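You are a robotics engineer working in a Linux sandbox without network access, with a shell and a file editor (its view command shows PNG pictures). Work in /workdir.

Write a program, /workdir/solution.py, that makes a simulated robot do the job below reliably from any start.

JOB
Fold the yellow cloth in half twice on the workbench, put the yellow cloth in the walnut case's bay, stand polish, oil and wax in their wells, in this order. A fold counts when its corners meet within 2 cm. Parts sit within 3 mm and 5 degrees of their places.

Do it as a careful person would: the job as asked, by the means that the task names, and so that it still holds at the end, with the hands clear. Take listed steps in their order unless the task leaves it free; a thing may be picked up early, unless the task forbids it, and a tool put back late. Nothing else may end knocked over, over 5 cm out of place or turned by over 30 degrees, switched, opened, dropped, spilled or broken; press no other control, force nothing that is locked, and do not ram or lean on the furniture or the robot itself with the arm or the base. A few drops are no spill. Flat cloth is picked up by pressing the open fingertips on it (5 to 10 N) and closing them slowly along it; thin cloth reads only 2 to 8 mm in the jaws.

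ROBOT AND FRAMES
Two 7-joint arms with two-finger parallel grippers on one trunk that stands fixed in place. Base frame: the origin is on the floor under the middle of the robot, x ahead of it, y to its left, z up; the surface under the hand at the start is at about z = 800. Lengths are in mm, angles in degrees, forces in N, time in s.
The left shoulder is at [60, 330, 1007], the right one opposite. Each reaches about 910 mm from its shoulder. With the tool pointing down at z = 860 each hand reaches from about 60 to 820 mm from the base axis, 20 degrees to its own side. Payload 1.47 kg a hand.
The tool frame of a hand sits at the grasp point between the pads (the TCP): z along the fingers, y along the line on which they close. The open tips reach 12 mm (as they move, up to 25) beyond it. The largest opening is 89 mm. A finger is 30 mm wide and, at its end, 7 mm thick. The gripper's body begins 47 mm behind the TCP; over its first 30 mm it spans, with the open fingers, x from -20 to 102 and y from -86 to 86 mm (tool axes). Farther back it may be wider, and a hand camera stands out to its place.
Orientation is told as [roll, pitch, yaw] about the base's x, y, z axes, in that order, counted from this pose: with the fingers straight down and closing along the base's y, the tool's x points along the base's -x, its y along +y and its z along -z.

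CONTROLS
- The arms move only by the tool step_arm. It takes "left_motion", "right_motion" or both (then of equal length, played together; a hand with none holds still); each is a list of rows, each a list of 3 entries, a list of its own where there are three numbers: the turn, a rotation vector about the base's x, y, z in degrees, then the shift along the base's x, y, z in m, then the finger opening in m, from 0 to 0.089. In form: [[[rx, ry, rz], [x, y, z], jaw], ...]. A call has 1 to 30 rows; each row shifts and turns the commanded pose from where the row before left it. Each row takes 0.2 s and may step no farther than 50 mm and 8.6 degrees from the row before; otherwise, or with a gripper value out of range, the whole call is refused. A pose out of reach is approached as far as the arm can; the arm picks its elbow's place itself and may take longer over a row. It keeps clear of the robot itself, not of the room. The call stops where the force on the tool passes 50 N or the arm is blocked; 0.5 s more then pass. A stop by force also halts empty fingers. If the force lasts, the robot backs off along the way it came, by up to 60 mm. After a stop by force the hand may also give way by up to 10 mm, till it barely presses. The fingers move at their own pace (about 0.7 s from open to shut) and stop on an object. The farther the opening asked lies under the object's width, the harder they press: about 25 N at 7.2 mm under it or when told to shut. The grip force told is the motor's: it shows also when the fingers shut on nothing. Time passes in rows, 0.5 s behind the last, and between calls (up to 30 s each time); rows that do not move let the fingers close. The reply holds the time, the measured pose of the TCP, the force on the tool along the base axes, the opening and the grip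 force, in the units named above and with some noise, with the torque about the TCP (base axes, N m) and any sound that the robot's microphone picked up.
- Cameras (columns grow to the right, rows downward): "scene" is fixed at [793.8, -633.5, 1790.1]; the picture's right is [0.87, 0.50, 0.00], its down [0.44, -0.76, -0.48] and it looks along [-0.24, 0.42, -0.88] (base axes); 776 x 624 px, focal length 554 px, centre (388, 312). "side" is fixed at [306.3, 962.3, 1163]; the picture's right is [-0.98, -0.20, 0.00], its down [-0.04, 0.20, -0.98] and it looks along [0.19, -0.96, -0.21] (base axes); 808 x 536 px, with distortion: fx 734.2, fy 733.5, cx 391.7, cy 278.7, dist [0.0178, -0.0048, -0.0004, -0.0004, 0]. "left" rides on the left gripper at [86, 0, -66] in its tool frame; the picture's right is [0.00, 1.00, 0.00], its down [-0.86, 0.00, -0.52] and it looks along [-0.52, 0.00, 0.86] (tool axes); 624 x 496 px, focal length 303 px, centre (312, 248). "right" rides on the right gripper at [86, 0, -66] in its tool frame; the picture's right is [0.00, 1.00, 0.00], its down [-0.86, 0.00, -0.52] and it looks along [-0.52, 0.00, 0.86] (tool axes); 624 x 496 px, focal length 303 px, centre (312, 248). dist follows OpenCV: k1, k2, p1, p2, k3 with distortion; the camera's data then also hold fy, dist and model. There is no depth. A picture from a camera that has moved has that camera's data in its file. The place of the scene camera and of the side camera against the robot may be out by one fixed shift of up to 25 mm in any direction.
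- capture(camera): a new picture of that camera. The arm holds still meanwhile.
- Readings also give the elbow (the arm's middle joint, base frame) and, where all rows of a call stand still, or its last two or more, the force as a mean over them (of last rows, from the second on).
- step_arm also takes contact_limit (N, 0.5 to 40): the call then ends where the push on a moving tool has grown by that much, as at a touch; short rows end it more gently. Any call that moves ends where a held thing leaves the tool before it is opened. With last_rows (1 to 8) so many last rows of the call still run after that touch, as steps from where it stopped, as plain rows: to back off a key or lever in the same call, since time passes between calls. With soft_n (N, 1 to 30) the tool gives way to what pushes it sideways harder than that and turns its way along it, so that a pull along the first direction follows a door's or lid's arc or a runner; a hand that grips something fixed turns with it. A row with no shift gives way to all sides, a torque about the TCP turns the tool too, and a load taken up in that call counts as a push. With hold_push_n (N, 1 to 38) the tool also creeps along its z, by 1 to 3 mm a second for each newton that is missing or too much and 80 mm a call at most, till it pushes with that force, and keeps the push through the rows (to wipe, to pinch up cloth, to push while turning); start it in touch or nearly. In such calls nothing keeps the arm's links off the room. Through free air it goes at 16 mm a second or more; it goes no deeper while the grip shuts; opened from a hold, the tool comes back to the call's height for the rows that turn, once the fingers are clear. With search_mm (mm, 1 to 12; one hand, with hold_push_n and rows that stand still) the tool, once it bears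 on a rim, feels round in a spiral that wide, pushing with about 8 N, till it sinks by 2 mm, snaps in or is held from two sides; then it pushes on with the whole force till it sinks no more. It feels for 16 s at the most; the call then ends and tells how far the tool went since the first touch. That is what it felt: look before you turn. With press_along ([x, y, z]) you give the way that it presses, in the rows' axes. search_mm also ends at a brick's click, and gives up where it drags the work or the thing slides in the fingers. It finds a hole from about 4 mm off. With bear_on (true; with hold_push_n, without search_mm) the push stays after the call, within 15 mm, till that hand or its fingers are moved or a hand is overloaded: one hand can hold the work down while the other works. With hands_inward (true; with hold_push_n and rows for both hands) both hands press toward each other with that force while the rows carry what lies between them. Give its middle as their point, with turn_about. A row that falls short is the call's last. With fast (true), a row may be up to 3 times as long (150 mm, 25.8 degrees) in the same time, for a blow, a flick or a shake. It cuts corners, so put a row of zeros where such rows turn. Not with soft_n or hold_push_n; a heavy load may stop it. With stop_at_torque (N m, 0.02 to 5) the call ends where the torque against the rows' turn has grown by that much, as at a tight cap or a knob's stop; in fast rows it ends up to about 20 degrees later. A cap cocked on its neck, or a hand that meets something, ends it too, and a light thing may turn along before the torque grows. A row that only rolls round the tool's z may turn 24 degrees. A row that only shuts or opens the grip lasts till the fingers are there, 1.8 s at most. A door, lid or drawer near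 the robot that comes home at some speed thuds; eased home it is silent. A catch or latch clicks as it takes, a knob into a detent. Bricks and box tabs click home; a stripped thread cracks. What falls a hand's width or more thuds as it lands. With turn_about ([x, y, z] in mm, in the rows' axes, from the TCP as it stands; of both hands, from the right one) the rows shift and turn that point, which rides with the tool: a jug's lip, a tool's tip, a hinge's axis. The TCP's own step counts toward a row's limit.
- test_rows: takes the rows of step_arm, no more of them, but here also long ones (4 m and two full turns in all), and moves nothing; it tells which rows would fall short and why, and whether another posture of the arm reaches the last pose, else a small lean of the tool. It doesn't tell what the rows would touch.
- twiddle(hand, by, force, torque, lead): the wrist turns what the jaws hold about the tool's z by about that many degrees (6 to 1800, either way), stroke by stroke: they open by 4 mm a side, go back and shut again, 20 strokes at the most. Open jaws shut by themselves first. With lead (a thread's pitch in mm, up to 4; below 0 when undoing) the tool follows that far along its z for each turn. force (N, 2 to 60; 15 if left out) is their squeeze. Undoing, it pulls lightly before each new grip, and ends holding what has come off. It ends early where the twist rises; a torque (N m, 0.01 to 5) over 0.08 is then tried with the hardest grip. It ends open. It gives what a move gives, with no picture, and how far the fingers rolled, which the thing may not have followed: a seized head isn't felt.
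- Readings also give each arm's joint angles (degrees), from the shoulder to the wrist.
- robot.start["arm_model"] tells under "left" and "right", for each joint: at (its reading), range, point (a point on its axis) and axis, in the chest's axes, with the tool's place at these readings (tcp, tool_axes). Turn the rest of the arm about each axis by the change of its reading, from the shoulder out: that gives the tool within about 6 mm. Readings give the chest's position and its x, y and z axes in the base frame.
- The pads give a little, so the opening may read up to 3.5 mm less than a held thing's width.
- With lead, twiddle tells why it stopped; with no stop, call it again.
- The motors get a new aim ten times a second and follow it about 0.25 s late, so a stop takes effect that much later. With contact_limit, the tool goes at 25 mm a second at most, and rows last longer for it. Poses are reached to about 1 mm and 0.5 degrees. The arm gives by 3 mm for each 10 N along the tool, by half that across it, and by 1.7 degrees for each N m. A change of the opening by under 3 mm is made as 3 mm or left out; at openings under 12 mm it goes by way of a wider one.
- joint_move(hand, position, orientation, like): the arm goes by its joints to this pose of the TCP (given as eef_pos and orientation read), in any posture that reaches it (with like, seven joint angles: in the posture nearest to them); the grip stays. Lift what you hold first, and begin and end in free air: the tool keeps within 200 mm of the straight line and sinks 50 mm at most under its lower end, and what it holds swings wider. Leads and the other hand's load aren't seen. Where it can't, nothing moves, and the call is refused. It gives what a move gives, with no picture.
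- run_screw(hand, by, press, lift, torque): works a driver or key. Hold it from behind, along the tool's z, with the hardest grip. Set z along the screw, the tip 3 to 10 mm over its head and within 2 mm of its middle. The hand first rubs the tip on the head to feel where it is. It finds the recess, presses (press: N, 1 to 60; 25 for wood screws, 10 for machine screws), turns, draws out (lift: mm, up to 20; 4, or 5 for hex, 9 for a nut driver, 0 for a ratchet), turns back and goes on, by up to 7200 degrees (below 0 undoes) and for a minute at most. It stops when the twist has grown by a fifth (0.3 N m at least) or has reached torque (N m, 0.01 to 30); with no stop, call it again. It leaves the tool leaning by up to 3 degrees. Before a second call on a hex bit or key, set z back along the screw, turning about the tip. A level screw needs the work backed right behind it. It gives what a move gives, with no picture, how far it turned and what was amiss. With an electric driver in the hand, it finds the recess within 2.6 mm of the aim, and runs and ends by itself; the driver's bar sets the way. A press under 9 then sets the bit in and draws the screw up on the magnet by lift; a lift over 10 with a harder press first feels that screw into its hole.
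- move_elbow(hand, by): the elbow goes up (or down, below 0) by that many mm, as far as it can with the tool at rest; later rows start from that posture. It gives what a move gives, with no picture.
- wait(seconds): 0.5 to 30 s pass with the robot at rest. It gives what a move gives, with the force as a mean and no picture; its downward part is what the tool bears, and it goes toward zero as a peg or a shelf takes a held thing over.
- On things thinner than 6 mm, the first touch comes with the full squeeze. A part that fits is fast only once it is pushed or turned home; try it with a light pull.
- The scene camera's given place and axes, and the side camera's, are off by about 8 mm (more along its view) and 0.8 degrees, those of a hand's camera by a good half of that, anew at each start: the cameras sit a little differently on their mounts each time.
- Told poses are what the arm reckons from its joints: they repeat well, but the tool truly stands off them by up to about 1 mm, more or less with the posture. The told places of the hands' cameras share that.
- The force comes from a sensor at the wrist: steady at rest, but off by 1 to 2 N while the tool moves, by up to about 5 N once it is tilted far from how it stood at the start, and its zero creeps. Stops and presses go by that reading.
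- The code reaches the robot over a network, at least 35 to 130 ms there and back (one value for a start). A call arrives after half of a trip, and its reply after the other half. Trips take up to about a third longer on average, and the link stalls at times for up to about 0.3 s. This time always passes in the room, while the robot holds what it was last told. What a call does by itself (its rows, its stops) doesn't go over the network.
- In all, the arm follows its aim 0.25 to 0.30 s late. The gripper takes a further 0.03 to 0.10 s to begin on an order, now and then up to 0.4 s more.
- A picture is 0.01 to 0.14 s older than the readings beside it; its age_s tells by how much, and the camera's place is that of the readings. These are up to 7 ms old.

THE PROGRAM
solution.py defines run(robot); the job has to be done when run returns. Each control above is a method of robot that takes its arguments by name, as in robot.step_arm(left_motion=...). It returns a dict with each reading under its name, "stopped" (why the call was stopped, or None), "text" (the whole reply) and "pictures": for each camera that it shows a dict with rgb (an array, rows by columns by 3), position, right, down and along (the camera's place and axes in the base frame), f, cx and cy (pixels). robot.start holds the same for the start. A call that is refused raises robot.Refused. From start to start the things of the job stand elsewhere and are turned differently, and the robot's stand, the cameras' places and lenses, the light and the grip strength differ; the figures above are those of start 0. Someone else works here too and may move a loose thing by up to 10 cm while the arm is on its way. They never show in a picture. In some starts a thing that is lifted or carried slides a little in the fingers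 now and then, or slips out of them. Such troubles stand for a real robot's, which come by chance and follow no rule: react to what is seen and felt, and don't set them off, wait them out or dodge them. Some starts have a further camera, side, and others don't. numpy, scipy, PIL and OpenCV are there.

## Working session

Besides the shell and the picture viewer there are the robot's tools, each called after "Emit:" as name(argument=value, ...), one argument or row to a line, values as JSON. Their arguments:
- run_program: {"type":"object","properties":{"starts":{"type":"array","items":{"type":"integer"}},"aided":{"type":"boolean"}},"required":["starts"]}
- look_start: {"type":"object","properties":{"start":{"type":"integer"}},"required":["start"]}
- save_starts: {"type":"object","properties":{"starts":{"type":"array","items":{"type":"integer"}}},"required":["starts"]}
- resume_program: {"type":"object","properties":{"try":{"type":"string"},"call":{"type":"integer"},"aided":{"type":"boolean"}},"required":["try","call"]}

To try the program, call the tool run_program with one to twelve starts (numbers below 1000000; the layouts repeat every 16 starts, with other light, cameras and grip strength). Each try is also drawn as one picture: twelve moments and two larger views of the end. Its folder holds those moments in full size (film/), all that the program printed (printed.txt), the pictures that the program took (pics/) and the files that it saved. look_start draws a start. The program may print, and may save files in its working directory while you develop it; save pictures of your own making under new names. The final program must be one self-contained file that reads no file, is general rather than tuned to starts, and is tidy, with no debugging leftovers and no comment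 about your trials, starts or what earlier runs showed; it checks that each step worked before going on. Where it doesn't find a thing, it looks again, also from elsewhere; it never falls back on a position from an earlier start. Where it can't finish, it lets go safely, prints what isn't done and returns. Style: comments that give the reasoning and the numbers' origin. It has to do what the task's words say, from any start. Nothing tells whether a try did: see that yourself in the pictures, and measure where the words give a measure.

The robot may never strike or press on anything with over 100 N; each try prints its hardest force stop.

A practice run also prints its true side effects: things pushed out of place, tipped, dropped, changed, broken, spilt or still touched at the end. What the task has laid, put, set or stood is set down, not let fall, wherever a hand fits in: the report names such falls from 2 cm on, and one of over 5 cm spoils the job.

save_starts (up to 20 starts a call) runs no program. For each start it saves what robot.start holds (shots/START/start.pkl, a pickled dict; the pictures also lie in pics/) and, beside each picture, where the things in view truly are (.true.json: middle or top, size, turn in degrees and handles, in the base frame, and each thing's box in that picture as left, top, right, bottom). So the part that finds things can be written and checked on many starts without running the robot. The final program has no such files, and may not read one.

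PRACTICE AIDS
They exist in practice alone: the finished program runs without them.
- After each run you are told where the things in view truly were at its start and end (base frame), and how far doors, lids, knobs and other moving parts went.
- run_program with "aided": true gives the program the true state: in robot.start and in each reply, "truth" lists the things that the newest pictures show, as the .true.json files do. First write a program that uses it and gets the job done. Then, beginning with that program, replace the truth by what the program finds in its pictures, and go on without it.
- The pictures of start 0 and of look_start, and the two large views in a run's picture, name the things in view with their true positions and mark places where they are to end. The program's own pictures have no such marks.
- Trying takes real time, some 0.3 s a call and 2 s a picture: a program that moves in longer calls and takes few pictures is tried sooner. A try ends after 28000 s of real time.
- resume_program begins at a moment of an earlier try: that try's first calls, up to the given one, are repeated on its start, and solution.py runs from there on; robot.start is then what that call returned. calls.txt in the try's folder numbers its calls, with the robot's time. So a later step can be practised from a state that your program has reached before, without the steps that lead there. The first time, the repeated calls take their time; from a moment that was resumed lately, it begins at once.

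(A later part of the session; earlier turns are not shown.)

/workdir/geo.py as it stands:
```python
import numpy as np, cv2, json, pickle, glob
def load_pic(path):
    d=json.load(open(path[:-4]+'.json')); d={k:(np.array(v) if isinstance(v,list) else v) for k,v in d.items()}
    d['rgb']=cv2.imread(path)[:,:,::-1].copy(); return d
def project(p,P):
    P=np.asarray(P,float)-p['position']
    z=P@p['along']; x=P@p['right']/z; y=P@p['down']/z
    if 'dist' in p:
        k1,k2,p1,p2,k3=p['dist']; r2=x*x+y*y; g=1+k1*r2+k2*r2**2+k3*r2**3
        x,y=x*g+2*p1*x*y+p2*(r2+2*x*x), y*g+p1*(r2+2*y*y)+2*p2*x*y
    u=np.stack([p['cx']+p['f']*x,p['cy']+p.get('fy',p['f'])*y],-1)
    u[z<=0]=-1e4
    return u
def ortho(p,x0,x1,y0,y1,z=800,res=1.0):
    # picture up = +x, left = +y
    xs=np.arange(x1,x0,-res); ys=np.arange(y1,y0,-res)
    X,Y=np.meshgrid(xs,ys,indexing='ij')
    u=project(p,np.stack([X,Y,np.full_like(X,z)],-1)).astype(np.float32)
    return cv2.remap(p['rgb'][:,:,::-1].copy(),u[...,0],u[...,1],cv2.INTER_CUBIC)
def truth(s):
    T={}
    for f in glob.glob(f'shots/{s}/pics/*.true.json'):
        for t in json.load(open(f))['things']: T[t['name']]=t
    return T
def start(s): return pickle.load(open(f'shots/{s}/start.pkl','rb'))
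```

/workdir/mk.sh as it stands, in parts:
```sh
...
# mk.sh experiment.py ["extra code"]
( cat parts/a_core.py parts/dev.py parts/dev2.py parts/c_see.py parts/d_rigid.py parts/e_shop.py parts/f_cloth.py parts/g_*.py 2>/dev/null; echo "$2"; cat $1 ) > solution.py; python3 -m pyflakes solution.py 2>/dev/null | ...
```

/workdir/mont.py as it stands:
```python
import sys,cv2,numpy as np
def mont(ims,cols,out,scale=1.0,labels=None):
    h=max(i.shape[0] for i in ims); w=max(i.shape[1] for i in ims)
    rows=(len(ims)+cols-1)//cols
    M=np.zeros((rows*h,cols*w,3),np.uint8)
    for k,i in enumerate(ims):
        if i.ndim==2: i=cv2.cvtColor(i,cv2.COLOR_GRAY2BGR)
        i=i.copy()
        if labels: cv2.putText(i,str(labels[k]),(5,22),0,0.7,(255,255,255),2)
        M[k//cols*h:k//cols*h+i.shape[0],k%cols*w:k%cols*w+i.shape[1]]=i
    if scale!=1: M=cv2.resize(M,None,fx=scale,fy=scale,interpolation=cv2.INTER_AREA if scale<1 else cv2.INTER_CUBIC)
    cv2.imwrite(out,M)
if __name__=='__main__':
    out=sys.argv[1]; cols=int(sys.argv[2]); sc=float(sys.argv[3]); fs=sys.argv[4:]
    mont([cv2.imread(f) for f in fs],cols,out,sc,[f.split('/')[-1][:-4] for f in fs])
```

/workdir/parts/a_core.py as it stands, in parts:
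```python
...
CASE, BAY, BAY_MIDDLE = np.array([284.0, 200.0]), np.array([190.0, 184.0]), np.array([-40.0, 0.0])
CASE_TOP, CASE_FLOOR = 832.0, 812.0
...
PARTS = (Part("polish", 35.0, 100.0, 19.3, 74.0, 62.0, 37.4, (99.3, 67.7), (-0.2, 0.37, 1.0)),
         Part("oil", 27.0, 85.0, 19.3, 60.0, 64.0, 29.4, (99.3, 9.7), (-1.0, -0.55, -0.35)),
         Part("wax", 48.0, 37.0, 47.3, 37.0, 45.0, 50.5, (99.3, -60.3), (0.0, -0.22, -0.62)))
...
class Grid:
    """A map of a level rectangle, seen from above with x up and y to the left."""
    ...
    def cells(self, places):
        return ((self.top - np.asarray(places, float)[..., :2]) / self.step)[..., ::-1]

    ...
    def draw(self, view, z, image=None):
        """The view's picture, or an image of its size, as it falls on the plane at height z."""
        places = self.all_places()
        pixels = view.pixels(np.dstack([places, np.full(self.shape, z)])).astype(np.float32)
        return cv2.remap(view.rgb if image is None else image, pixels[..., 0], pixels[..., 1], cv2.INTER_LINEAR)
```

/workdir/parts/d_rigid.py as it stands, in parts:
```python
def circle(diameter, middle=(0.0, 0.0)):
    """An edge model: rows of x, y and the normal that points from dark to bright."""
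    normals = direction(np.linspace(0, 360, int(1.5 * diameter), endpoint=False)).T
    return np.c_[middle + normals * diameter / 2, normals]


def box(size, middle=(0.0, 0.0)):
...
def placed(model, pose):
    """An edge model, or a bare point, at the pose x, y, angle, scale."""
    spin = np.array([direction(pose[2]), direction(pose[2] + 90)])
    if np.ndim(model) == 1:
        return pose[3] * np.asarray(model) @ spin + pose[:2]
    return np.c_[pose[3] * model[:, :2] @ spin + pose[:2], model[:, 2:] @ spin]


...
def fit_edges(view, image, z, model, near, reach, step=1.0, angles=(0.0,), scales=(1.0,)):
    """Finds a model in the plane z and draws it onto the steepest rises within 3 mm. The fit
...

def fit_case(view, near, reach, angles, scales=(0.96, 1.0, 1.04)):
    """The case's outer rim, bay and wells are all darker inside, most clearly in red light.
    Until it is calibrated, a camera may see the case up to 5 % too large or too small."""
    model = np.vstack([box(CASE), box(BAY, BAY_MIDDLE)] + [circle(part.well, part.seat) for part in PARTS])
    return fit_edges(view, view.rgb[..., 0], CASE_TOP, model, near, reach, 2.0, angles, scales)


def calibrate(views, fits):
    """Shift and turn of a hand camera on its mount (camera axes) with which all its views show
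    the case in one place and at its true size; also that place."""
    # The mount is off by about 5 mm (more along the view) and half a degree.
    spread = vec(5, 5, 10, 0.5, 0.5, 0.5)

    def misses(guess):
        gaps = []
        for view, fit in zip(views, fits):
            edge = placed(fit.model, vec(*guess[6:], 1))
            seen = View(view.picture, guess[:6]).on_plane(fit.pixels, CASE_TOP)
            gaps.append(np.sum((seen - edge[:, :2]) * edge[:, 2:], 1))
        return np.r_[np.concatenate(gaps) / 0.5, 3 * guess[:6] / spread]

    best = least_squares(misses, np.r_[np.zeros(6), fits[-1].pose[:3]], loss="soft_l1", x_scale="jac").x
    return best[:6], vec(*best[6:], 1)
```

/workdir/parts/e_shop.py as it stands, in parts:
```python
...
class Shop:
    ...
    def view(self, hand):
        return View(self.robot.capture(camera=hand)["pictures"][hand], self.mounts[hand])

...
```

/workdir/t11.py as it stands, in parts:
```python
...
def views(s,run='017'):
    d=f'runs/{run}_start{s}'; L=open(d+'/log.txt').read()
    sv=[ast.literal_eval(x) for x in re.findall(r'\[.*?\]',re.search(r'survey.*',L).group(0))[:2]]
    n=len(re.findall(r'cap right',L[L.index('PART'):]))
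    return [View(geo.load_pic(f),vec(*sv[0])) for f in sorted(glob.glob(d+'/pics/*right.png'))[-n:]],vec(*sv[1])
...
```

```bash
cd /workdir; cat parts/g_parts.py; cat parts/dev.py parts/dev2.py; cat x2.py
```

```text
def likeness(view, colour):
    """How well each pixel matches a colour, given as the logarithms of red, red over green and
    red over blue, each less the wood's: this takes out the light and the camera's colour cast."""
    red, green, blue = np.moveaxis(log_colours(view), 2, 0)
    own = np.dstack([red, red - green, red - blue])
    own -= np.median(own[woody(view)], 0)
    return np.exp(-np.sum(((own - colour) / (0.8, 0.25, 0.45)) ** 2, 2)).astype(np.float32)


def fit_cap(view, part, foot, near, reach):
    """The bottles' black caps are darker than all round them; the tin's lid is bluer."""
    image = -view.rgb[..., 2].astype(float) if part.name == "wax" else view.rgb[..., :2].max(2)
    return fit_edges(view, image, foot + part.height, circle(part.cap), near, reach, 0.5, scales=(0.94, 1.0, 1.06))


def find_part(view, part, foot, near, reach):
    """Where a part stands: the patch of its colour that has a cap of the right size on top."""
    grid = Grid(near, reach, 2.0)
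    score = cv2.GaussianBlur(grid.draw(view, foot + part.shoulder, likeness(view, part.colour) * view.clear()),
                             (0, 0), part.width / 3 / grid.step)
    for _ in range(3):
        _, best, _, cell = cv2.minMaxLoc(score)
        if best < 0.05:
            break
        fit = fit_cap(view, part, foot, grid.places(cell), 14)
        log('  find', part.name, best, fit.share, fit.pose)  #D
        if fit.share > 0.45:
            return fit.pose[:2]
        cv2.circle(score, cell, int(25 / grid.step), 0, -1)
    return None


class Stower:
    """Stands the bottles and the tin in their wells, with the right hand."""

    def __init__(self, shop):
        self.shop, self.arms = shop, shop.arms
        self.others = {}        # where the other parts stand, and how high they reach

    def go(self, *points):
        return self.arms.travel({"right": list(points)})

    def foot(self, place):
        """The height of what a part at this place stands on."""
        own = (place - self.shop.case[:2]) @ np.array([direction(self.shop.case[2] + a) for a in (0, 90)]).T
        return CASE_TOP if np.all(np.abs(own) < CASE / 2) else CARDBOARD

    def locate(self, part):
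        """Looks the parts and the case over from above, then from further standpoints if need be."""
        for spot, distance in (((150, 0), 320), ((130, -130), 380), ((130, 90), 380), ((-40, 0), 420)):
            target = placed(spot, self.shop.case)
            view = self.shop.look("right", at(target, CASE_TOP), distance)
            self.shop.follow_case(view)
            seen = {other: find_part(view, other, CARDBOARD, target, 190) for other in PARTS[PARTS.index(part):]}
            self.others.update({other: (place, self.foot(place) + other.height)
                                for other, place in seen.items() if place is not None})
            place = seen[part] if seen[part] is not None else find_part(view, part, CASE_TOP, target, 190)
            if place is not None:
                # From straight above, the cap's side is hidden and its height does not matter.
                foot = self.foot(place)
                place = find_part(self.shop.look("right", at(place, foot + part.height), 210), part, foot, place, 40)
            if place is not None:
                self.others.pop(part, None)
                return place
        raise Unfinished(f"the {part.name} was not found")

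    def roomy_yaw(self, part, place, z):
        """The yaw nearest to 180 at which the fingers and the gripper's body stay 8 mm off the
        other parts and, where they reach that low, off the case."""
        rim = placed(box(CASE), self.shop.case)[:, :2]
        things = [(rim, CASE_TOP)] + [(circle(other.width, spot)[:, :2], top)
                                      for other, (spot, top) in self.others.items()]
        # Each: its middle along the tool's x, its half sizes, and how far it reaches below the TCP.
        shapes = ((0, (15, part.width / 2 + 20), TIP), (41, (61, 86), -47))

        def room(yaw):
            axes = np.array([direction(yaw + 180), direction(yaw + 90)]).T
            return min([8] + [np.max(np.abs((points - place) @ axes - (middle, 0)) - half, 1).min()
                              for points, top in things for middle, half, below in shapes if top > z - below])

        return max((180, 210, 150, 240, 120, 270, 90), key=room)

    def pick(self, part, place):
        """Takes the part from above. Tells whether it is in the jaws."""
        arms, foot = self.arms, self.foot(place)
        z = foot + part.grip
        over = dict(roll=0, pitch=0, yaw=self.roomy_yaw(part, place, z), jaw=part.width + 22)
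        if not self.go(dict(over, p=at(place, 990)), dict(z=foot + part.height + TIP + 8, pace=30)):
            return False
        # A last look from close by: someone may have moved it while the hand was on its way.
        fit = fit_cap(self.shop.view("right"), part, foot, place, 8)
        log('  close', fit.share, fit.pose, place)  #D
        if fit.share < 0.35:
            return False
        if np.linalg.norm(fit.pose[:2] - place) > 3:
            place = fit.pose[:2]
            self.go(dict(p=at(place, arms.aim["right"][2])))
        if arms.move({"right": [dict(z=z, pace=5)]}, contact_limit=4):
            return False
        arms.move({"right": [dict(jaw=part.width - 9), dict(rows=2)]})
        return abs(arms.width("right") - part.width + 1.5) < 4

    def insert(self, part):
        """Carries the part low over the case and sets it down in its well by touch."""
        arms, well = self.arms, placed(part.seat, self.shop.case)
        rim, floor = CASE_TOP + part.grip, CASE_FLOOR + part.grip
        self.go(dict(z=rim + 8, pace=20), dict(p=at(well, rim + 8), yaw=180, pace=25), dict(rows=1))
        self.shop.view("right")  #D
        if arms.width("right") < part.width - 6:
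            return False
        arms.move({"right": [dict(z=floor - 6, pace=3)]}, contact_limit=4)
        if arms.position("right")[2] > floor + 8:
            arms.move({"right": [dict(rows=4)]}, hold_push_n=8, search_mm=8)
        return arms.position("right")[2] < floor + 8

    def put_back(self, part, place):
        self.go(dict(z=CASE_TOP + part.grip + 12, pace=20), dict(p=at(place, CASE_TOP + part.grip + 12), pace=25))
        self.arms.move({"right": [dict(z=BENCH + part.grip - 4, pace=4)]}, contact_limit=4)

    def release(self, part):
        self.arms.move({"right": [dict(jaw=part.width + 14), dict(rows=1)]})
        self.go(dict(z=self.arms.aim["right"][2] + part.height - part.grip + TIP + 10, pace=25), dict(z=990))

    def seated(self, part):
        """Whether the part's cap is seen over its well. The well leaves it 1.3 mm of play."""
        well = placed(part.seat, self.shop.case)
        view = self.shop.look("right", at(well, CASE_TOP), 260)
        self.shop.follow_case(view)
        well = placed(part.seat, self.shop.case)
        place = find_part(view, part, CASE_FLOOR, well, 30)
        log('  seated', place, well)  #D
        return place is not None and np.linalg.norm(place - well) < 5

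    def stand(self, part):
        for _ in range(6):
            place = self.locate(part)
            if self.pick(part, place) and not self.insert(part) and self.arms.width("right") > part.width - 6:
                self.put_back(part, place)
            self.release(part)
            if self.seated(part):
                self.others[part] = (placed(part.seat, self.shop.case), CASE_FLOOR + part.height)
                return
        raise Unfinished(f"the {part.name} does not stand in its well")

import time as _time
_LOG=open('log.txt','w')
def log(*a):
    print(*[np.round(x,1).tolist() if isinstance(x,np.ndarray) else (round(float(x),2) if isinstance(x,(float,np.floating)) else x) for x in a],file=_LOG,flush=True)
class Spy:
    def __init__(s,r):
        s.r=r; s.start=r.start; s.Refused=r.Refused; s.T={}; s.n=0; s.note(r.start)
    def note(s,r):
        for x in r.get('truth',[]) or []: s.T[x['name']]=x
    def corners(s): return np.array(s.T['yellow cloth']['own_corners'])
    def __getattr__(s,name):
        f=getattr(s.r,name)
        def call(**kw):
            t=_time.time(); l=f(**kw); s.n+=1; s.note(l)
            if name=='capture':
                c=[x for x in l.get('truth',[]) or [] if x['name']=='yellow cloth']
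                log('#%d cap'%s.n,kw['camera'],*([np.array(c[0]['own_corners']).astype(int).tolist(),c[0]['lies_open'],c[0]['top_z']] if c else []))
            elif 'time' in l:
                hs=[h for h in HANDS if h+'_motion' in kw or kw.get('hand')==h] or HANDS
                extra=[x[:150] for x in l['text'].split('\n') if not x.startswith(('left','right','time','chest','stopped'))]
                log('#%d t=%.1f(%.0fs)'%(s.n,l['time'],_time.time()-t),*['%s%s %s F%s w%.1f g%.0f|'%(h[0],l[h+'_eef_pos'],[int(round(v)) for v in l[h+'_orientation']],l[h+'_force'],l[h+'_gripper_width'],l[h+'_grasp_force']) for h in hs],(l['stopped'] or '')[:90],*extra)
            return l
        return call
_SHOTS=[0]; SPY=[None]
def shot(view,found,z=803):
    G=Grid(rectangle(found)[0],215); im=G.draw(view,z)[:,:,::-1].copy()
    try:
        C=SPY[0].corners()
        for i,q in enumerate(C): cv2.putText(im,str(i),tuple(G.cells(q).astype(int)+[3,-3]),0,0.6,(255,0,0),2); cv2.circle(im,tuple(G.cells(q).astype(int)),2,(255,0,0),-1)
        log('  dist',*['%d%d:%d'%(i,j,np.linalg.norm(C[i]-C[j])) for i in range(4) for j in range(i) if np.linalg.norm(C[i]-C[j])<110])
    except KeyError: pass
    cv2.putText(im,'#%d'%SPY[0].n,(5,425),0,0.7,(255,255,255),2)
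    cv2.imwrite('L%02d.png'%_SHOTS[0],im); _SHOTS[0]+=1
def variants(robot,**options):
    import zlib
    rng=np.random.default_rng(zlib.crc32(robot.start['pictures']['scene']['rgb'].tobytes()))
    _RNG[0]=rng; V.update({k:v[rng.integers(len(v))] for k,v in options.items()}); log("V",V)
V={}

def redraw(**options):
    V.update({k:v[_RNG[0].integers(len(v))] for k,v in options.items()})
_RNG=[None]
def run(robot):
    robot=SPY[0]=Spy(robot)
    variants(robot,until=[230])
    shop=Shop(robot); shop.survey(); f=Folder(shop)
    try:
        if f.fold_once(f.spread()):
            log('FOLD1'); sides=four_sides(f.outline(380))
            if f.fold_again(sides):
                log('FOLD2')
                if f.stow(f.outline(300)):
                    log('STOWED'); v=shop.look('right',at(f.place,812),300); shot(v,np.array([f.place+d for d in ((50,50),(-50,50),(-50,-50),(50,-50))]),816)
    except Exception as e:
        import traceback; log('unfinished',traceback.format_exc())
    s=Stower(shop)
    try:
        for part in PARTS:
            log('PART',part.name); s.stand(part)
    except Unfinished as e: log('unfinished',e)
```

```bash
cd /workdir; cat t11.py t12.py t10.py; ls runs | tail -20; ls runs/017_start101 runs/017_start101/pics | head -80; nproc
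```

```text
import geo,glob,re,ast,time,json,sys
def log(*a): pass
exec(''.join(open(f'parts/{p}.py').read() for p in ('a_core','c_see','d_rigid','g_parts')))
np.set_printoptions(suppress=True,linewidth=200,precision=1)
def views(s,run='017'):
    d=f'runs/{run}_start{s}'; L=open(d+'/log.txt').read()
    sv=[ast.literal_eval(x) for x in re.findall(r'\[.*?\]',re.search(r'survey.*',L).group(0))[:2]]
    n=len(re.findall(r'cap right',L[L.index('PART'):]))
    return [View(geo.load_pic(f),vec(*sv[0])) for f in sorted(glob.glob(d+'/pics/*right.png'))[-n:]],vec(*sv[1])
if __name__=='__main__':
  for s in (101,105,108,110):
    vs,c=views(s); out=[]
    for v in vs[:16]:
        f=fit_case(v,c,110,c[2]+np.arange(-20,21,2),(1,)); e=f.pose-c
        out.append('z%d:%.2f(%.0f,%.0f,%.0f)'%(v.origin[2]-800,f.share,*e[:3]))
    print(s,*out)
from t11 import *
import mont
vs,c=views(110); ims=[]
for v in vs[12:19]:
    p=v.pixels(vec(578,-492,841)).astype(int)
    if 0<p[0]<624 and 0<p[1]<496:
        L=log_colours(v); b=np.median(L[woody(v)],0); l=L[p[1],p[0]]-b; print(v.origin,v.rgb[p[1],p[0]],np.exp(b),'%.2f %.2f %.2f'%(l[0],l[0]-l[1],l[0]-l[2]))
import geo,glob,pickle,time,sys,mont
def log(*a): print(*a)
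exec(''.join(open(f'parts/{p}.py').read() for p in ('a_core','c_see','d_rigid','g_parts')))
np.set_printoptions(suppress=True,linewidth=200,precision=1)
C=pickle.load(open('v/calib.pkl','rb')); N=('guitar polish bottle','fretboard oil bottle','fret wax tin')
for d in sorted(C):
    T=pickle.load(open(d+'/T.pkl','rb'))
    for k in (-1,-2):
        v=View(geo.load_pic(sorted(glob.glob(d+'/pics/*right.png'))[k]),C[d]); c=vec(*T['walnut case']['centre'][:2])
        out=[]
        def log(*a): out.append('(%.2f %.2f)'%a[2:4])
        for n,q in zip(N,PARTS):
            t=time.time(); p=find_part(v,q,804,c+(0,-150),190)
            out+=[q.name,None if p is None else p-T[n]['centre'][:2]]
        print(d[-7:],*out,'%.2f'%(time.time()-t))
016_start11
016_start12
016_start13
016_start2
016_start4
016_start5
016_start6
016_start9
017_start100
017_start101
017_start102
017_start103
017_start104
017_start105
017_start106
017_start107
017_start108
017_start109
017_start110
017_start111
runs/017_start101:
L00.png
L01.png
L02.png
L03.png
L04.png
L05.png
L06.png
L07.png
L08.png
L09.png
L10.png
L11.png
calls.txt
film
film.png
log.txt
pics
printed.txt
solution.py

runs/017_start101/pics:
000_left.json
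000_left.png
000_right.json
000_right.png
000_scene.json
000_scene.png
000_side.json
000_side.png
004_right.json
004_right.png
006_right.json
006_right.png
009_right.json
009_right.png
011_right.json
011_right.png
015_left.json
015_left.png
029_right.json
029_right.png
047_right.json
047_right.png
063_right.json
063_right.png
079_right.json
079_right.png
088_scene.json
088_scene.png
093_right.json
093_right.png
102_right.json
102_right.png
111_right.json
111_right.png
120_scene.json
120_scene.png
124_right.json
124_right.png
134_scene.json
134_scene.png
138_right.json
138_right.png
152_right.json
152_right.png
166_right.json
166_right.png
168_right.json
168_right.png
170_right.json
170_right.png
172_right.json
172_right.png
177_right.json
177_right.png
182_right.json
182_right.png
184_right.json
184_right.png
2
```

```bash
cd /workdir; cat lib.py | head -60; cat mock.py m1.py seq.py; cat runs/017_start101/printed.txt | head; sed -n '/PART polish/,$p' runs/017_start101/log.txt | cut -c1-170 | head -90
```

```text
import numpy as np, cv2, time
from scipy.spatial.transform import Rotation as Rot
R0=np.diag([-1.,1.,-1.])
def rot(roll=0,pitch=0,yaw=0): return Rot.from_euler('xyz',[roll,pitch,yaw],degrees=True).as_matrix()@R0
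def rv(v): return Rot.from_rotvec(v,degrees=True).as_matrix()
def A(*a): return np.array(a,float)
def unit(v): return v/np.linalg.norm(v)
UP=A(0,0,1)
HANDS=('left','right')
class Rig:
    def __init__(s,robot):
        s.r=robot; s.last=robot.start
        s.jaw={h:(89 if s.last[h+'_gripper_width']>85 else (0 if s.last[h+'_grasp_force']>=3 or s.last[h+'_gripper_width']<8 else s.last[h+'_gripper_width'])) for h in HANDS}
        s.cmd={}; s.rebase(); s.T={}; s.note(robot.start)
    def note(s,r):
        for x in r.get('truth',[]): s.T[x['name']]=x
    def rebase(s,hands=HANDS):
        for h in hands: s.cmd[h]=(s.pos(h),s.R(h))
    def pos(s,h): return np.array(s.last[h+'_eef_pos'],float)
    def R(s,h): return rot(*s.last[h+'_orientation'])
    def rows(s,h,way,speed,turn):
        (p,R),j=s.cmd[h],s.jaw[h]; out=[]
        for w in way:
            p1=p if w[0] is None else np.array(w[0],float); R1=R if len(w)<2 or w[1] is None else w[1]; j1=j if len(w)<3 or w[2] is None else w[2]
            d=Rot.from_matrix(R1@R.T).as_rotvec(degrees=True)
            roll=np.linalg.norm(np.cross(d,R[:,2]))<0.01*np.linalg.norm(d) and np.linalg.norm(p1-p)<0.01
            n=w[3] if len(w)>3 else int(max(1,np.ceil(np.linalg.norm(p1-p)/speed),np.ceil(np.linalg.norm(d)/(turn*2.5 if roll else turn))))
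            for i in range(n): out.append([list(d/n),list((p1-p)/n/1000),max(0,(j+(j1-j)*(i+1)/n)/1000)])
            p,R,j=p1,R1,j1
        s.jaw[h]=j; s.cmd[h]=(p,R)
        return out
    def go(s,speed=45,turn=8.4,left=None,right=None,**kw):
        m={h:s.rows(h,w,speed,turn) for h,w in(('left',left),('right',right)) if w}
        n=max(map(len,m.values()))
        for h in m: m[h]+=[[[0,0,0],[0,0,0],m[h][-1][2]]]*(n-len(m[h]))
        for i in range(0,n,30):
            t=time.time()
            s.last=s.r.step_arm(**{h+'_motion':m[h][i:i+30] for h in m},**kw)
            s.say(time.time()-t,m)
            if s.last['stopped']: break
        if s.last['stopped'] or 'hold_push_n' in kw: s.rebase(m)
        return s.last
    def say(s,dt=0,hands=HANDS):
        l=s.last
        print('t=%.1f (%.1fs)'%(l['time'],dt),*['%s %s e%s %s F%s w%.1f g%.0f |'%(h[0],l[h+'_eef_pos'],np.round(s.pos(h)-s.cmd[h][0],1),l[h+'_orientation'],l[h+'_force'],l[h+'_gripper_width'],l[h+'_grasp_force']) for h in hands],l['stopped'] or '',*[x for x in l['text'].split('\n') if not x.startswith(('left','right','time','chest'))])
    def cap(s,c):
        t=time.time(); r=s.r.capture(camera=c); s.rep=r; s.note(r)
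        for x in r.get('truth',[]):
            if x['name']=='yellow cloth': print('   cap',c,np.array(x['own_corners']).astype(int).tolist(),x['lies_open'],x['top_z'])
        return r['pictures'][c]
    def corners(s): return np.array(s.T['yellow cloth']['own_corners'])
import pickle,glob,os,sys,numpy as np,geo
src=open('/workdir/solution.py').read(); os.makedirs('/tmp/mock',exist_ok=True)
start=pickle.load(open(sorted(glob.glob('/workdir/shots/*/start.pkl'))[0],'rb'))
pic=geo.load_pic(sorted(glob.glob('/workdir/runs/015_start16/pics/*right.png'))[-1])
os.chdir('/tmp/mock'); exec(src)
class Mock:
    class Refused(Exception): pass
    def __init__(s):
        s.start=start; s.st={k:v for k,v in start.items() if k!='pictures'}; s.held=4.0
        s.P={h:[vec(*start[h+'_eef_pos']),euler(*start[h+'_orientation'])] for h in HANDS}
    def reply(s): return dict(s.st,stopped=None,text='')
    def step_arm(s,**kw):
        for h in HANDS:
            R=kw.get(h+'_motion',[]); assert len(R)<=30
            for t,d,j in R:
                k=3 if kw.get('fast') else 1
                assert np.linalg.norm(t)<=8.6*k and np.linalg.norm(d)<=0.05*k and 0<=j<=0.089,(t,d,j)
                s.P[h]=[s.P[h][0]+vec(*d)*1000,turn(t)@s.P[h][1]]; s.st[h+'_gripper_width']=round(max(j*1000,s.held),1)
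            s.st[h+'_eef_pos']=s.P[h][0].round(1).tolist(); s.st[h+'_orientation']=Rotation.from_matrix(s.P[h][1]@DOWN).as_euler('xyz',degrees=True).round(1).tolist()
        s.st['time']+=0.2*max(len(kw.get(h+'_motion',[])) for h in HANDS)+0.5
        return s.reply()
    def wait(s,seconds): return s.reply()
    def capture(s,camera): return dict(s.reply(),pictures={camera:pic})
def rect(c,a,b,ang=0):
    m=np.zeros((900,900),np.uint8); G=Grid(c,449.5); d=direction(ang); e=left_of(d)
    cv2.fillPoly(m,[G.cells([vec(*c)+d*a/2*i+e*b/2*j for i,j in ((1,1),(1,-1),(-1,-1),(-1,1))]).astype(np.int32)],1); return evenly(outlines(G,m)[0])
m=Mock(); robot=SPY[0]=Spy(m); variants(robot,until=[0])
shop=Shop(robot); shop.case=vec(558,-314,-92,1); shop.front=200; shop.mounts['right']=pickle.load(open('/workdir/v/calib.pkl','rb'))['runs/015_start16']
exec(open('/workdir/'+sys.argv[1]).read())
f=Folder(shop); rim=rect(f.spot,289,289,5)
for i in range(14):
    sc,l,r,hem=f.best_pair(rim,tips(rim)); f.shake_out(rim,l,r,hem and i>1)
f.hang(tips(rim)[0])
f.shake_out(rim,l,r,hem)
for i in range(3):
    f.fold_once(four_sides(rim)); f.held=[vec(500,100),vec(500,-100)]
m.held=2; print(f.fold_again(four_sides(rect((380,0),289,147)))); m.held=4
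print(f.fold_again(four_sides(rect((380,0),289,147))))
for i in range(5): f.stow(rect(f.place,147,147))
s=Stower(shop)
for p in PARTS:
    m.held=p.width-1.5; pl=s.locate(p); print(pl,s.pick(p,pl),s.insert(p)); s.put_back(p,pl); s.release(p); print(s.seated(p))
import sys,glob,cv2,numpy as np,mont,re
# seq.py run starts... : one row per start
run=sys.argv[1]; rows=[]; cols=int(sys.argv[2]); sc=float(sys.argv[3]); ims=[]; lab=[]
for s in sys.argv[4:]:
    fs=sorted(glob.glob(f'runs/{run}_start{s}/L*.png'))
    ims+=[cv2.imread(f) for f in fs]; lab+=[f'{s}.{i}' for i in range(len(fs))]
    while len(ims)%cols: ims.append(np.zeros((10,10,3),np.uint8)); lab.append('')
mont.mont(ims,cols,'v/a.png',sc,lab)
PART polish
#136 t=334.1(4s) l[330.3, 201.0, 1081.0] [0, 0, -90] F[-0.4, 0.3, 0.3] w36.1 g0| r[557.5, -499.1, 1063.7] [0, 17, 180] F[-0.3, 0.1, -0.1] w88.5 g0| 
#137 cap right [[367, 165, 801], [367, -101, 801], [577, -116, 804], [610, 158, 801]] 0.83 821.0
  case 0.91 [622.3, -350.1, -90.6, 1.0]
  find polish 0.29 0.79 [692.3, -545.0, -0.0, 1.0]
  find oil 0.09 1.0 [618.0, -544.2, -0.0, 1.0]
  find wax 0.63 0.9 [543.5, -543.5, -0.0, 1.0]
#138 t=336.5(3s) l[330.3, 201.3, 1081.1] [0, 0, -90] F[-0.4, 0.1, 0.4] w36.1 g0| r[628.5, -545.7, 1025.7] [0, 17, 180] F[0.1, 0.2, 0.3] w88.5 g0| 
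#139 cap right [[367, 165, 801], [367, -101, 801], [577, -116, 804], [610, 158, 801]] 0.83 821.0
  find polish 0.1 1.0 [693.0, -545.2, 0.0, 1.0]
#140 t=338.4(2s) r[691.8, -545.2, 936.4] [0, 0, 180] F[-0.2, -0.1, -0.1] w56.2 g0| 
#141 cap right [[367, 165, 801], [367, -101, 801], [577, -116, 804], [610, 158, 801]] 0.83 821.0
  close 0.61 [694.4, -545.2, 0.0, 1.0] [693.0, -545.2]
#142 t=342.2(3s) r[691.6, -545.4, 865.4] [0, 0, 180] F[-0.4, 0.0, 0.3] w56.2 g0| 
#143 t=344.5(5s) r[691.8, -545.6, 866.1] [0, 0, 180] F[-0.8, -0.4, 1.9] w35.0 g24| 
#144 t=346.5(3s) r[687.8, -450.1, 901.5] [0, 0, 180] F[-0.1, -0.1, -0.3] w35.0 g23| 
#145 cap right [[367, 165, 801], [367, -101, 801], [577, -116, 804], [610, 158, 801]] 0.83 821.0
#146 t=349.5(5s) r[688.6, -450.7, 874.1] [0, 0, 180] F[-0.4, 0.1, 0.3] w35.0 g23| stopped in row 12 (right hand): the force on the tool changed by as much as was asked; t
#147 t=350.5(1s) r[688.5, -450.8, 873.9] [0, 0, -180] F[-0.5, 0.2, 0.4] w48.6 g0| 
#148 t=352.1(1s) r[687.9, -450.5, 989.9] [0, 0, -180] F[-0.1, -0.2, 0.2] w48.6 g0| 
#149 t=353.4(1s) l[330.4, 201.2, 1081.1] [0, 0, -90] F[-0.4, 0.4, 0.1] w36.5 g0| r[625.0, -449.5, 1003.2] [0, 17, -180] F[-0.3, -0.3, 0.3] w88.5 g0| 
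#150 cap right [[367, 165, 801], [367, -101, 801], [577, -116, 804], [610, 158, 801]] 0.83 821.0
  case 0.37 [627.5, -350.5, -92.5, 1.0]
  find polish 0.07 1.0 [689.4, -449.9, -0.0, 1.0]
  seated [689.4, -449.9] [690.9, -452.7]
PART oil
#151 t=355.1(2s) l[330.5, 201.2, 1081.2] [0, 0, -90] F[-0.1, 0.2, 0.1] w36.1 g0| r[557.3, -499.8, 1062.8] [0, 17, -180] F[-0.2, -0.2, -0.1] w88.5 g0| 
#152 cap right [[367, 165, 801], [367, -101, 801], [577, -116, 804], [610, 158, 801]] 0.83 821.0
  case 0.86 [622.6, -350.2, -90.5, 1.0]
  find oil 0.1 1.0 [618.2, -544.6, 0.0, 1.0]
  find wax 0.63 1.0 [543.6, -543.8, 0.0, 1.0]
#153 t=356.7(1s) l[330.3, 201.2, 1081.1] [0, 0, -90] F[-0.3, 0.3, 0.2] w36.1 g0| r[554.6, -544.8, 1010.4] [0, 17, -180] F[-0.3, -0.2, -0.3] w88.5 g0| 
#154 cap right [[367, 165, 801], [367, -101, 801], [577, -116, 804], [610, 158, 801]] 0.83 821.0
  find oil 0.07 1.0 [618.0, -544.4, -0.0, 1.0]
#155 t=358.7(2s) r[617.5, -544.4, 922.4] [0, 0, -180] F[-0.4, -0.2, 0.5] w48.3 g0| 
#156 cap right [[367, 165, 801], [367, -101, 801], [577, -116, 804], [610, 158, 801]] 0.83 821.0
  close 0.68 [619.2, -544.4, 0.0, 1.0] [618.0, -544.4]
#157 t=361.6(3s) r[617.5, -543.9, 868.1] [0, 0, -180] F[-0.2, -0.2, 0.3] w48.3 g0| 
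#158 t=363.2(3s) r[617.2, -543.9, 868.1] [0, 0, -180] F[-0.4, -0.2, 0.4] w27.0 g22| 
#159 t=365.2(3s) r[631.0, -449.3, 904.0] [0, 0, -180] F[0.2, 0.1, -0.2] w27.0 g23| 
#160 cap right [[367, 165, 801], [367, -101, 801], [577, -116, 804], [610, 158, 801]] 0.83 821.0
#161 t=368.3(5s) r[631.2, -449.8, 875.8] [0, 0, -180] F[-0.2, -0.4, 0.4] w27.0 g22| stopped in row 12 (right hand): the force on the tool changed by as much as was asked;
#162 t=369.3(1s) r[630.3, -449.0, 875.9] [0, 0, 180] F[-0.1, -0.5, 0.0] w40.7 g0| 
#163 t=370.9(2s) r[630.1, -448.9, 990.4] [0, 0, 180] F[-0.5, -0.5, -0.2] w40.7 g0| 
#164 t=372.3(1s) l[330.4, 201.2, 1081.1] [0, 0, -90] F[-0.4, 0.4, 0.1] w36.1 g0| r[568.1, -449.2, 1004.1] [0, 17, 180] F[-0.4, -0.3, 0.1] w88.9 g0| 
#165 cap right [[367, 165, 801], [367, -101, 801], [577, -116, 804], [610, 158, 801]] 0.83 821.0
  case 0.81 [621.9, -350.0, -90.6, 1.0]
  find oil 0.1 1.0 [631.7, -449.7, 0.0, 1.0]
  seated [631.7, -449.7] [630.7, -449.4]
PART wax
#166 t=374.1(2s) l[330.3, 201.1, 1081.1] [0, 0, -90] F[-0.1, 0.5, 0.0] w36.1 g0| r[557.3, -500.1, 1064.8] [0, 17, 180] F[-0.5, 0.0, -0.1] w88.9 g0| 
#167 cap right [[367, 165, 801], [367, -101, 801], [577, -116, 804], [610, 158, 801]] 0.83 821.0
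  case 0.62 [626.6, -348.0, -90.6, 1.0]
  find wax 0.63 0.93 [543.6, -543.5, -0.0, 1.0]
#168 t=376.0(2s) l[330.3, 201.2, 1081.1] [0, 0, -90] F[-0.3, 0.6, 0.3] w36.1 g0| r[479.6, -543.4, 962.9] [0, 17, 180] F[-0.5, 0.1, 0.2] w88.9 g0| 
#169 cap right [[367, 165, 801], [367, -101, 801], [577, -116, 804], [610, 158, 801]] 0.83 821.0
  find wax 0.61 1.0 [543.2, -543.7, -0.0, 1.0]
#170 t=379.1(3s) r[543.0, -542.5, 873.8] [0, 0, -120] F[-0.2, 0.0, 0.3] w69.5 g0| 
#171 cap right [[367, 165, 801], [367, -101, 801], [577, -116, 804], [610, 158, 801]] 0.83 821.0
  close 0.96 [542.6, -544.6, -0.0, 1.0] [543.2, -543.7]
#172 t=380.9(2s) r[542.9, -543.0, 849.3] [0, 0, -120] F[0.2, -0.3, 0.1] w69.5 g0| 
#173 t=382.4(4s) r[542.8, -543.2, 849.2] [0, 0, -120] F[-0.2, -0.4, 0.1] w46.7 g27| 
#174 t=385.2(5s) r[565.1, -446.4, 885.3] [0, 0, 180] F[-0.2, -0.1, -0.6] w46.7 g27| 
#175 cap right [[367, 165, 801], [367, -101, 801], [577, -116, 804], [610, 158, 801]] 0.83 821.0
#176 t=386.9(3s) r[565.3, -446.7, 877.0] [0, 0, 180] F[0.1, -0.3, 0.2] w46.7 g27| stopped in row 5 (right hand): the force on the tool changed by as much as was asked; th
#177 t=396.9(30s) r[569.7, -451.5, 856.8] [0, -1, -180] F[-0.3, -0.6, 0.7] w46.7 g28| stopped in row 4 (right hand): it sank and bears again, or is held from two sides; t
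#178 t=397.8(2s) r[569.6, -451.4, 856.6] [0, 0, 180] F[-0.3, 0.2, 0.2] w61.9 g0| 
#179 t=399.4(2s) r[569.6, -451.9, 990.1] [0, 0, 180] F[0.2, -0.2, 0.1] w61.6 g0| 
#180 t=401.4(2s) l[330.8, 200.4, 1080.9] [0, 0, -90] F[-0.2, 0.5, 0.5] w36.1 g0| r[502.4, -446.8, 1004.0] [0, 17, 180] F[-0.2, -0.4, 0.5] w88.9 g0| 
#181 cap right [[367, 165, 801], [367, -101, 801], [577, -116, 804], [610, 158, 801]] 0.83 821.0
  case 0.39 [631.0, -356.2, -89.6, 1.0]
  find wax 0.67 1.0 [568.6, -451.0, 0.0, 1.0]
  seated [568.6, -451.0] [571.3, -455.9]
#182 t=403.3(2s) l[330.7, 200.5, 1080.9] [0, 0, -90] F[-0.3, 0.4, 0.4] w36.1 g0| r[569.2, -507.1, 1063.9] [0, 17, 180] F[-0.1, 0.0, 0.6] w88.9 g0| 
#183 cap right [[367, 165, 801], [367, -101, 801], [577, -116, 804], [610, 158, 801]] 0.83 821.0
  case 0.57 [631.7, -356.7, -89.6, 1.0]
  find wax 0.75 1.0 [567.3, -449.2, 0.0, 1.0]
#184 t=405.1(2s) l[330.6, 200.6, 1080.9] [0, 0, -90] F[-0.5, 0.6, 0.3] w36.5 g0| r[503.9, -449.8, 990.6] [0, 17, 180] F[0.0, -0.1, -0.2] w88.9 g0| 
#185 cap right [[367, 165, 801], [367, -101, 801], [577, -116, 804], [610, 158, 801]] 0.83 821.0
  find wax 0.57 1.0 [568.3, -451.4, 0.0, 0.9]
#186 t=407.2(2s) r[567.5, -451.3, 902.3] [0, 0, 180] F[0.0, -0.3, 0.5] w70.3 g0| 
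#187 cap right [[367, 165, 801], [367, -101, 801], [577, -116, 804], [610, 158, 801]] 0.83 821.0
  close 0.39 [560.8, -454.2, 0.0, 1.1] [568.3, -451.4]
#188 t=408.1(1s) r[560.3, -454.3, 902.6] [0, 0, 180] F[0.0, 0.0, 0.4] w70.3 g0| 
#189 t=409.7(2s) r[560.9, -454.4, 877.3] [0, 0, 180] F[-0.3, -0.1, 0.1] w70.3 g0| 
#190 t=411.1(1s) r[560.9, -454.4, 877.2] [0, 0, 180] F[-0.2, -0.1, 0.2] w39.1 g0| 
#191 t=412.3(1s) r[560.9, -454.4, 877.2] [0, 0, 180] F[-0.2, -0.1, 0.3] w62.3 g0| 
#192 t=413.9(1s) r[560.8, -454.6, 991.2] [0, 0, 180] F[-0.3, -0.1, 0.4] w62.3 g0| 
#193 t=415.1(1s) l[330.7, 200.3, 1081.0] [0, 0, -90] F[-0.3, 0.0, 0.6] w36.5 g0| r[508.6, -457.1, 1004.0] [0, 17, 180] F[-0.3, -0.5, -0.1] w88.9 g0| 
#194 cap right [[367, 165, 801], [367, -101, 801], [577, -116, 804], [610, 158, 801]] 0.83 821.0
```

```bash
cd /workdir; cat > t13.py <<'E'
from t11 import *
import mont
ims=[]
for s,ks in ((101,(10,14)),(105,(10,))):
    vs,c=views(s)
    for k in ks:
        v=vs[k]; f=fit_case(v,c,110,c[2]+np.arange(-20,21,2),(1,)); print(f.share,f.pose-c)
        G=Grid(c[:2]+(0,-30),(130,190),0.5); im=G.draw(v,CASE_TOP)[:,:,::-1].copy()
        im=np.clip(im.astype(float)*1.8,0,255).astype(np.uint8)
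        model = np.vstack([box(CASE), box(BAY, BAY_MIDDLE)] + [circle(part.well, part.seat) for part in PARTS])
        for q in G.cells(placed(model,c)[:,:2]): cv2.circle(im,tuple(q.astype(int)),1,(0,255,0),-1)
        for q in G.cells(placed(model,f.pose)[:,:2]): cv2.circle(im,tuple(q.astype(int)),1,(255,0,255),-1)
        ims.append(im)
mont.mont(ims,2,'v/a.png',0.9)
E
python3 t13.py
```

```text
0.6086330935251798 [ 0.3 -6.  -0.  -0. ]
0.5210643015521065 [  5.3 -11.1   1.    0. ]
0.5846599131693199 [ 0.5 -6.7 -0.  -0. ]
```

View /workdir/v/a.png

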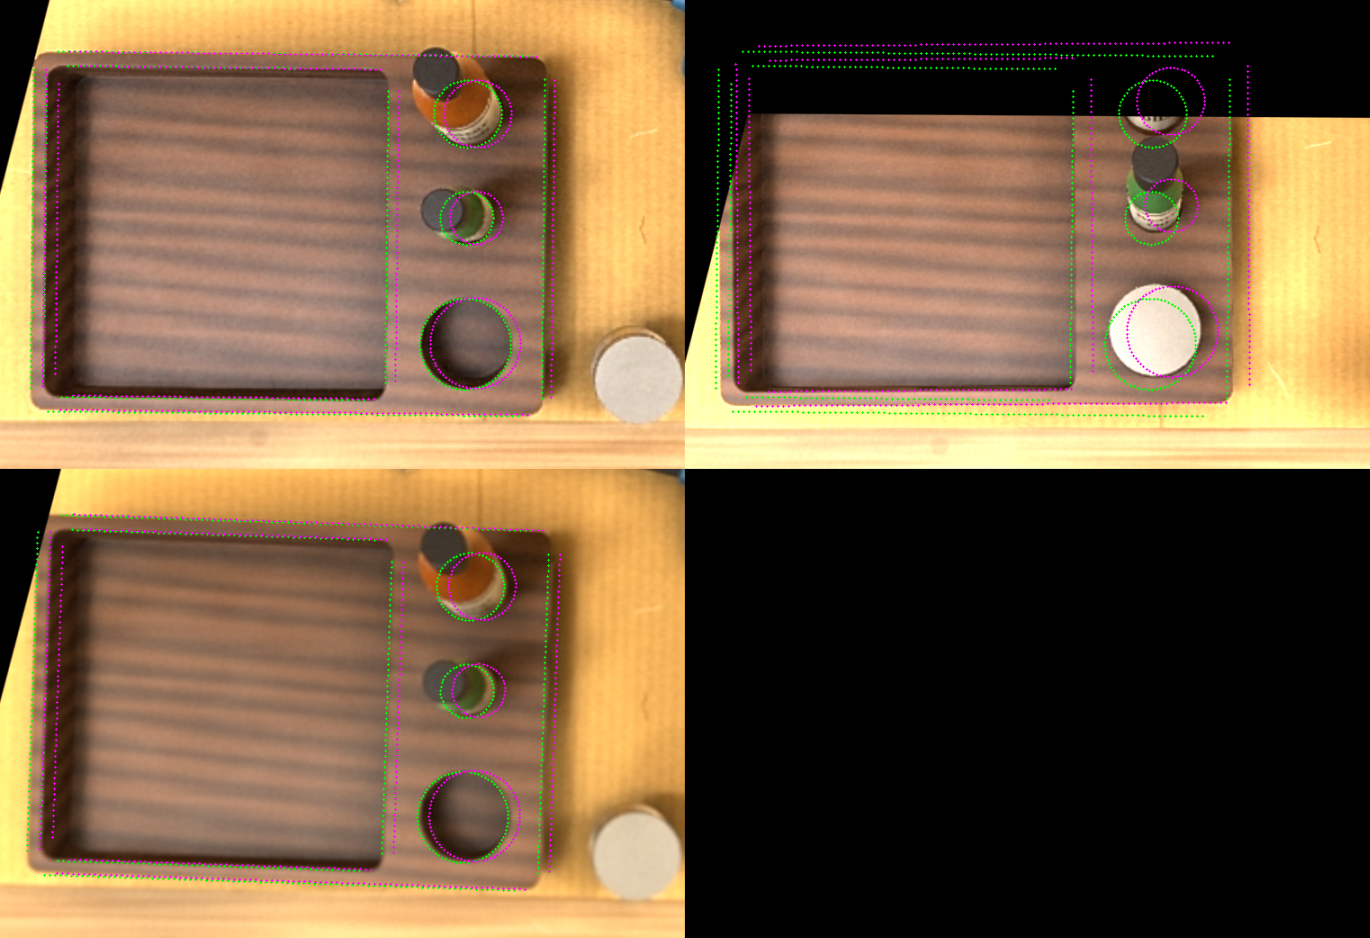

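```bash
cd /workdir; python3 - <<'E'
import re
p='parts/d_rigid.py'; s=open(p).read()
old=s[s.index('def fit_case'):s.index('def calibrate')]
new='''def fit_case(view, near, reach, angles, scales=(1.0,)):
    """The case's outer rim, bay and wells are all darker inside, most clearly in red light."""
    rim = box(CASE)
    inner = np.vstack([box(BAY, BAY_MIDDLE)] + [circle(part.well, part.seat) for part in PARTS])
    red = view.rgb[..., 0]
    rough = fit_edges(view, red, CASE_TOP, np.vstack([rim, inner]), near, reach, 2.0, angles, scales).pose
    # Where the camera sees an outer wall, the wall's foot and not its rim stands out.
    edge = placed(rim, rough)
    model = np.vstack([rim[np.sum((view.origin[:2] - edge[:, :2]) * edge[:, 2:], 1) < 10], inner])
    return fit_edges(view, red, CASE_TOP, model, rough, 14, 1.0, rough[2] + np.arange(-2, 3), scales)


'''
s=s.replace(old,new); open(p,'w').write(s)
E
cat > t13.py <<'E'
from t11 import *
for s in range(100,112):
    vs,c=views(s); out=[]; t=time.time()
    for v in vs[:16]:
        if v.origin[2]-800<230: continue
        f=fit_case(v,c,110,c[2]+np.arange(-20,21,2),(1,)); e=f.pose-c
        out.append('z%d:%.2f(%.0f,%.0f,%.0f)'%(v.origin[2]-800,f.share,*e[:3]))
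    print(s,*out,'%.2f'%((time.time()-t)/len(out)))
E
python3 t13.py
```

```text
100 z348:0.90(1,-3,0) z310:0.85(1,-3,0) z288:0.68(1,-3,0) z348:0.85(0,-3,0) z295:0.89(0,-4,0) z288:0.78(0,-3,0) z348:0.80(1,-3,0) z248:0.37(-3,-114,-3) z288:0.57(6,-19,-3) 0.28
101 z348:1.00(0,-0,0) z310:0.97(1,-0,0) z287:0.73(0,0,0) z347:0.94(0,-0,0) z294:0.90(0,-1,0) z288:0.84(-0,-0,0) z349:0.83(0,0,0) z247:0.38(-7,-112,-3) z288:0.54(5,-8,1) z348:0.82(5,-1,1) 0.28
102 z359:0.92(2,-0,0) z320:0.85(3,-0,-0) z300:0.67(8,3,0) z360:0.85(9,2,0) z306:0.90(9,1,0) z299:0.83(8,2,0) z359:0.82(9,2,0) z258:0.38(3,-97,-3) z299:0.82(4,-3,1) z358:0.59(6,-9,1) 0.27
103 z353:0.91(1,-1,0) z314:0.90(2,0,0) z292:0.72(1,-0,0) z352:0.86(0,-0,0) z299:0.90(1,-1,-0) z292:0.83(1,3,-0) z352:0.82(1,2,-0) z251:0.37(-8,-105,-3) z293:0.82(8,-4,-2) 0.29
104 z360:0.91(3,2,-1) z322:0.34(13,-107,-0) z299:0.76(3,2,-0) z359:0.85(3,2,-0) z306:0.90(3,1,-1) z299:0.85(3,2,-0) z359:0.81(3,2,-1) z258:0.37(-7,-106,-4) z299:0.53(10,-6,0) z358:0.64(10,-5,0) 0.26
105 z353:0.98(0,-1,0) z317:0.82(1,-1,0) z294:0.66(0,-1,0) z354:0.90(0,-1,0) z300:0.86(0,-2,0) z294:0.78(0,-1,0) z354:0.78(1,-0,0) z253:0.34(-9,-112,-3) z293:0.52(-3,-14,0) 0.27
106 z343:0.90(2,-1,-0) z306:0.84(1,-0,0) z282:0.71(1,-0,0) z342:0.86(1,-1,0) z290:0.89(1,-2,0) z283:0.81(0,-0,-0) z343:0.82(1,-1,0) z242:0.56(-13,-110,1) z283:0.62(-0,-7,0) z343:0.63(1,-6,-0) 0.27
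107 z353:0.87(1,-0,-0) z316:0.38(11,-103,0) z293:0.69(1,0,0) z353:0.85(1,-0,0) z299:0.91(2,-1,-0) z293:0.85(0,0,-0) z353:0.79(1,0,0) z252:0.49(-5,-104,-1) z293:0.57(-2,-7,-1) z352:0.66(-1,-7,-1) 0.26
108 z349:0.91(2,-1,0) z312:0.93(2,-1,-0) z287:0.76(-8,46,7) z347:0.91(-8,45,7) z311:0.49(-1,-5,7) z288:0.74(-8,46,7) z349:0.87(-8,45,7) z296:0.46(-3,0,7) z288:0.83(-8,46,7) z350:0.84(-8,45,7) 0.26
109 z353:0.96(1,-0,-0) z315:0.35(9,-104,0) z293:0.68(1,0,0) z354:0.87(2,0,-0) z300:0.92(2,-1,-0) z294:0.79(1,0,-0) z355:0.81(2,0,-0) z330:0.77(1,0,-0) z294:0.76(2,-2,0) z355:0.84(3,-1,0) 0.26
110 z350:0.91(1,-0,0) z312:0.85(1,-0,0) z290:0.71(1,0,0) z350:0.84(1,-0,0) z297:0.89(1,-1,0) z290:0.83(-0,-1,-0) z350:0.80(0,-1,-0) z249:0.37(-13,-113,-4) z290:0.89(-1,-1,-0) z349:0.81(0,-1,-0) z277:0.94(-1,-1,-0) 0.27
111 z357:0.91(2,-0,-0) z319:0.87(2,0,-0) z296:0.74(1,1,0) z355:0.86(1,-0,0) z302:0.90(2,-1,-0) z296:0.84(1,1,0) z355:0.81(1,1,0) z254:0.39(-8,-106,-3) z296:0.52(0,-6,-0) z355:0.62(1,-6,-0) 0.26
```

```bash
cd /workdir; cat > t13.py <<'E'
from t11 import *
import mont
ims=[]
for s in range(100,112):
    vs,c=views(s); out=[]; t=time.time(); last=c
    for k,v in enumerate(vs[:14]):
        if v.origin[2]-800>335:
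            last=fit_case(v,c,110,c[2]+np.arange(-20,21,2),(1,)).pose; continue
        if k in (3,8,13):
            f=fit_case(v,last,110,last[2]+np.arange(-16,17,2),(1,)); e=f.pose-last
            out.append('z%d:%.2f(%.0f,%.0f,%.0f)'%(v.origin[2]-800,f.share,*e[:3]))
            if s in (101,108): ims.append(v.rgb[:,:,::-1])
    print(s,*out)
mont.mont(ims,3,'v/a.png',0.7)
E
python3 t13.py
```

```text
100 z164:0.33(25,-94,0) z167:0.60(5,-0,0) z148:0.61(0,-0,-0)
101 z164:0.43(23,-95,0) z166:0.58(1,-0,0) z148:0.50(-8,-0,-0)
102 z177:0.34(19,-89,-0) z178:0.34(7,-86,-0) z158:0.66(-1,-1,-0)
103 z169:0.36(21,-95,0) z170:0.62(1,-0,-0) z152:0.36(-51,-7,3)
104 z171:0.38(23,-95,0) z174:0.59(-8,-0,-0) z154:0.52(-6,-0,-1)
105 z171:0.33(19,-96,-0) z172:0.60(5,-1,0) z154:0.57(-1,-1,-0)
106 z161:0.45(20,-93,0) z163:0.62(4,-0,-0) z143:0.63(-1,-1,-0)
107 z170:0.44(23,-33,1) z172:0.64(0,-1,0) z153:0.73(-1,-2,-0)
108 z168:0.32(18,-106,1) z163:0.37(23,-22,-3) z165:0.59(4,1,0)
109 z170:0.44(18,-95,-0) z171:0.63(1,-1,0) z172:0.64(2,-3,1)
110 z167:0.46(17,-113,0) z169:0.64(4,0,0) z290:0.89(-1,0,-0)
111 z170:0.33(19,-94,-0) z173:0.28(7,-86,-3) z153:0.68(-1,-0,-0)
```

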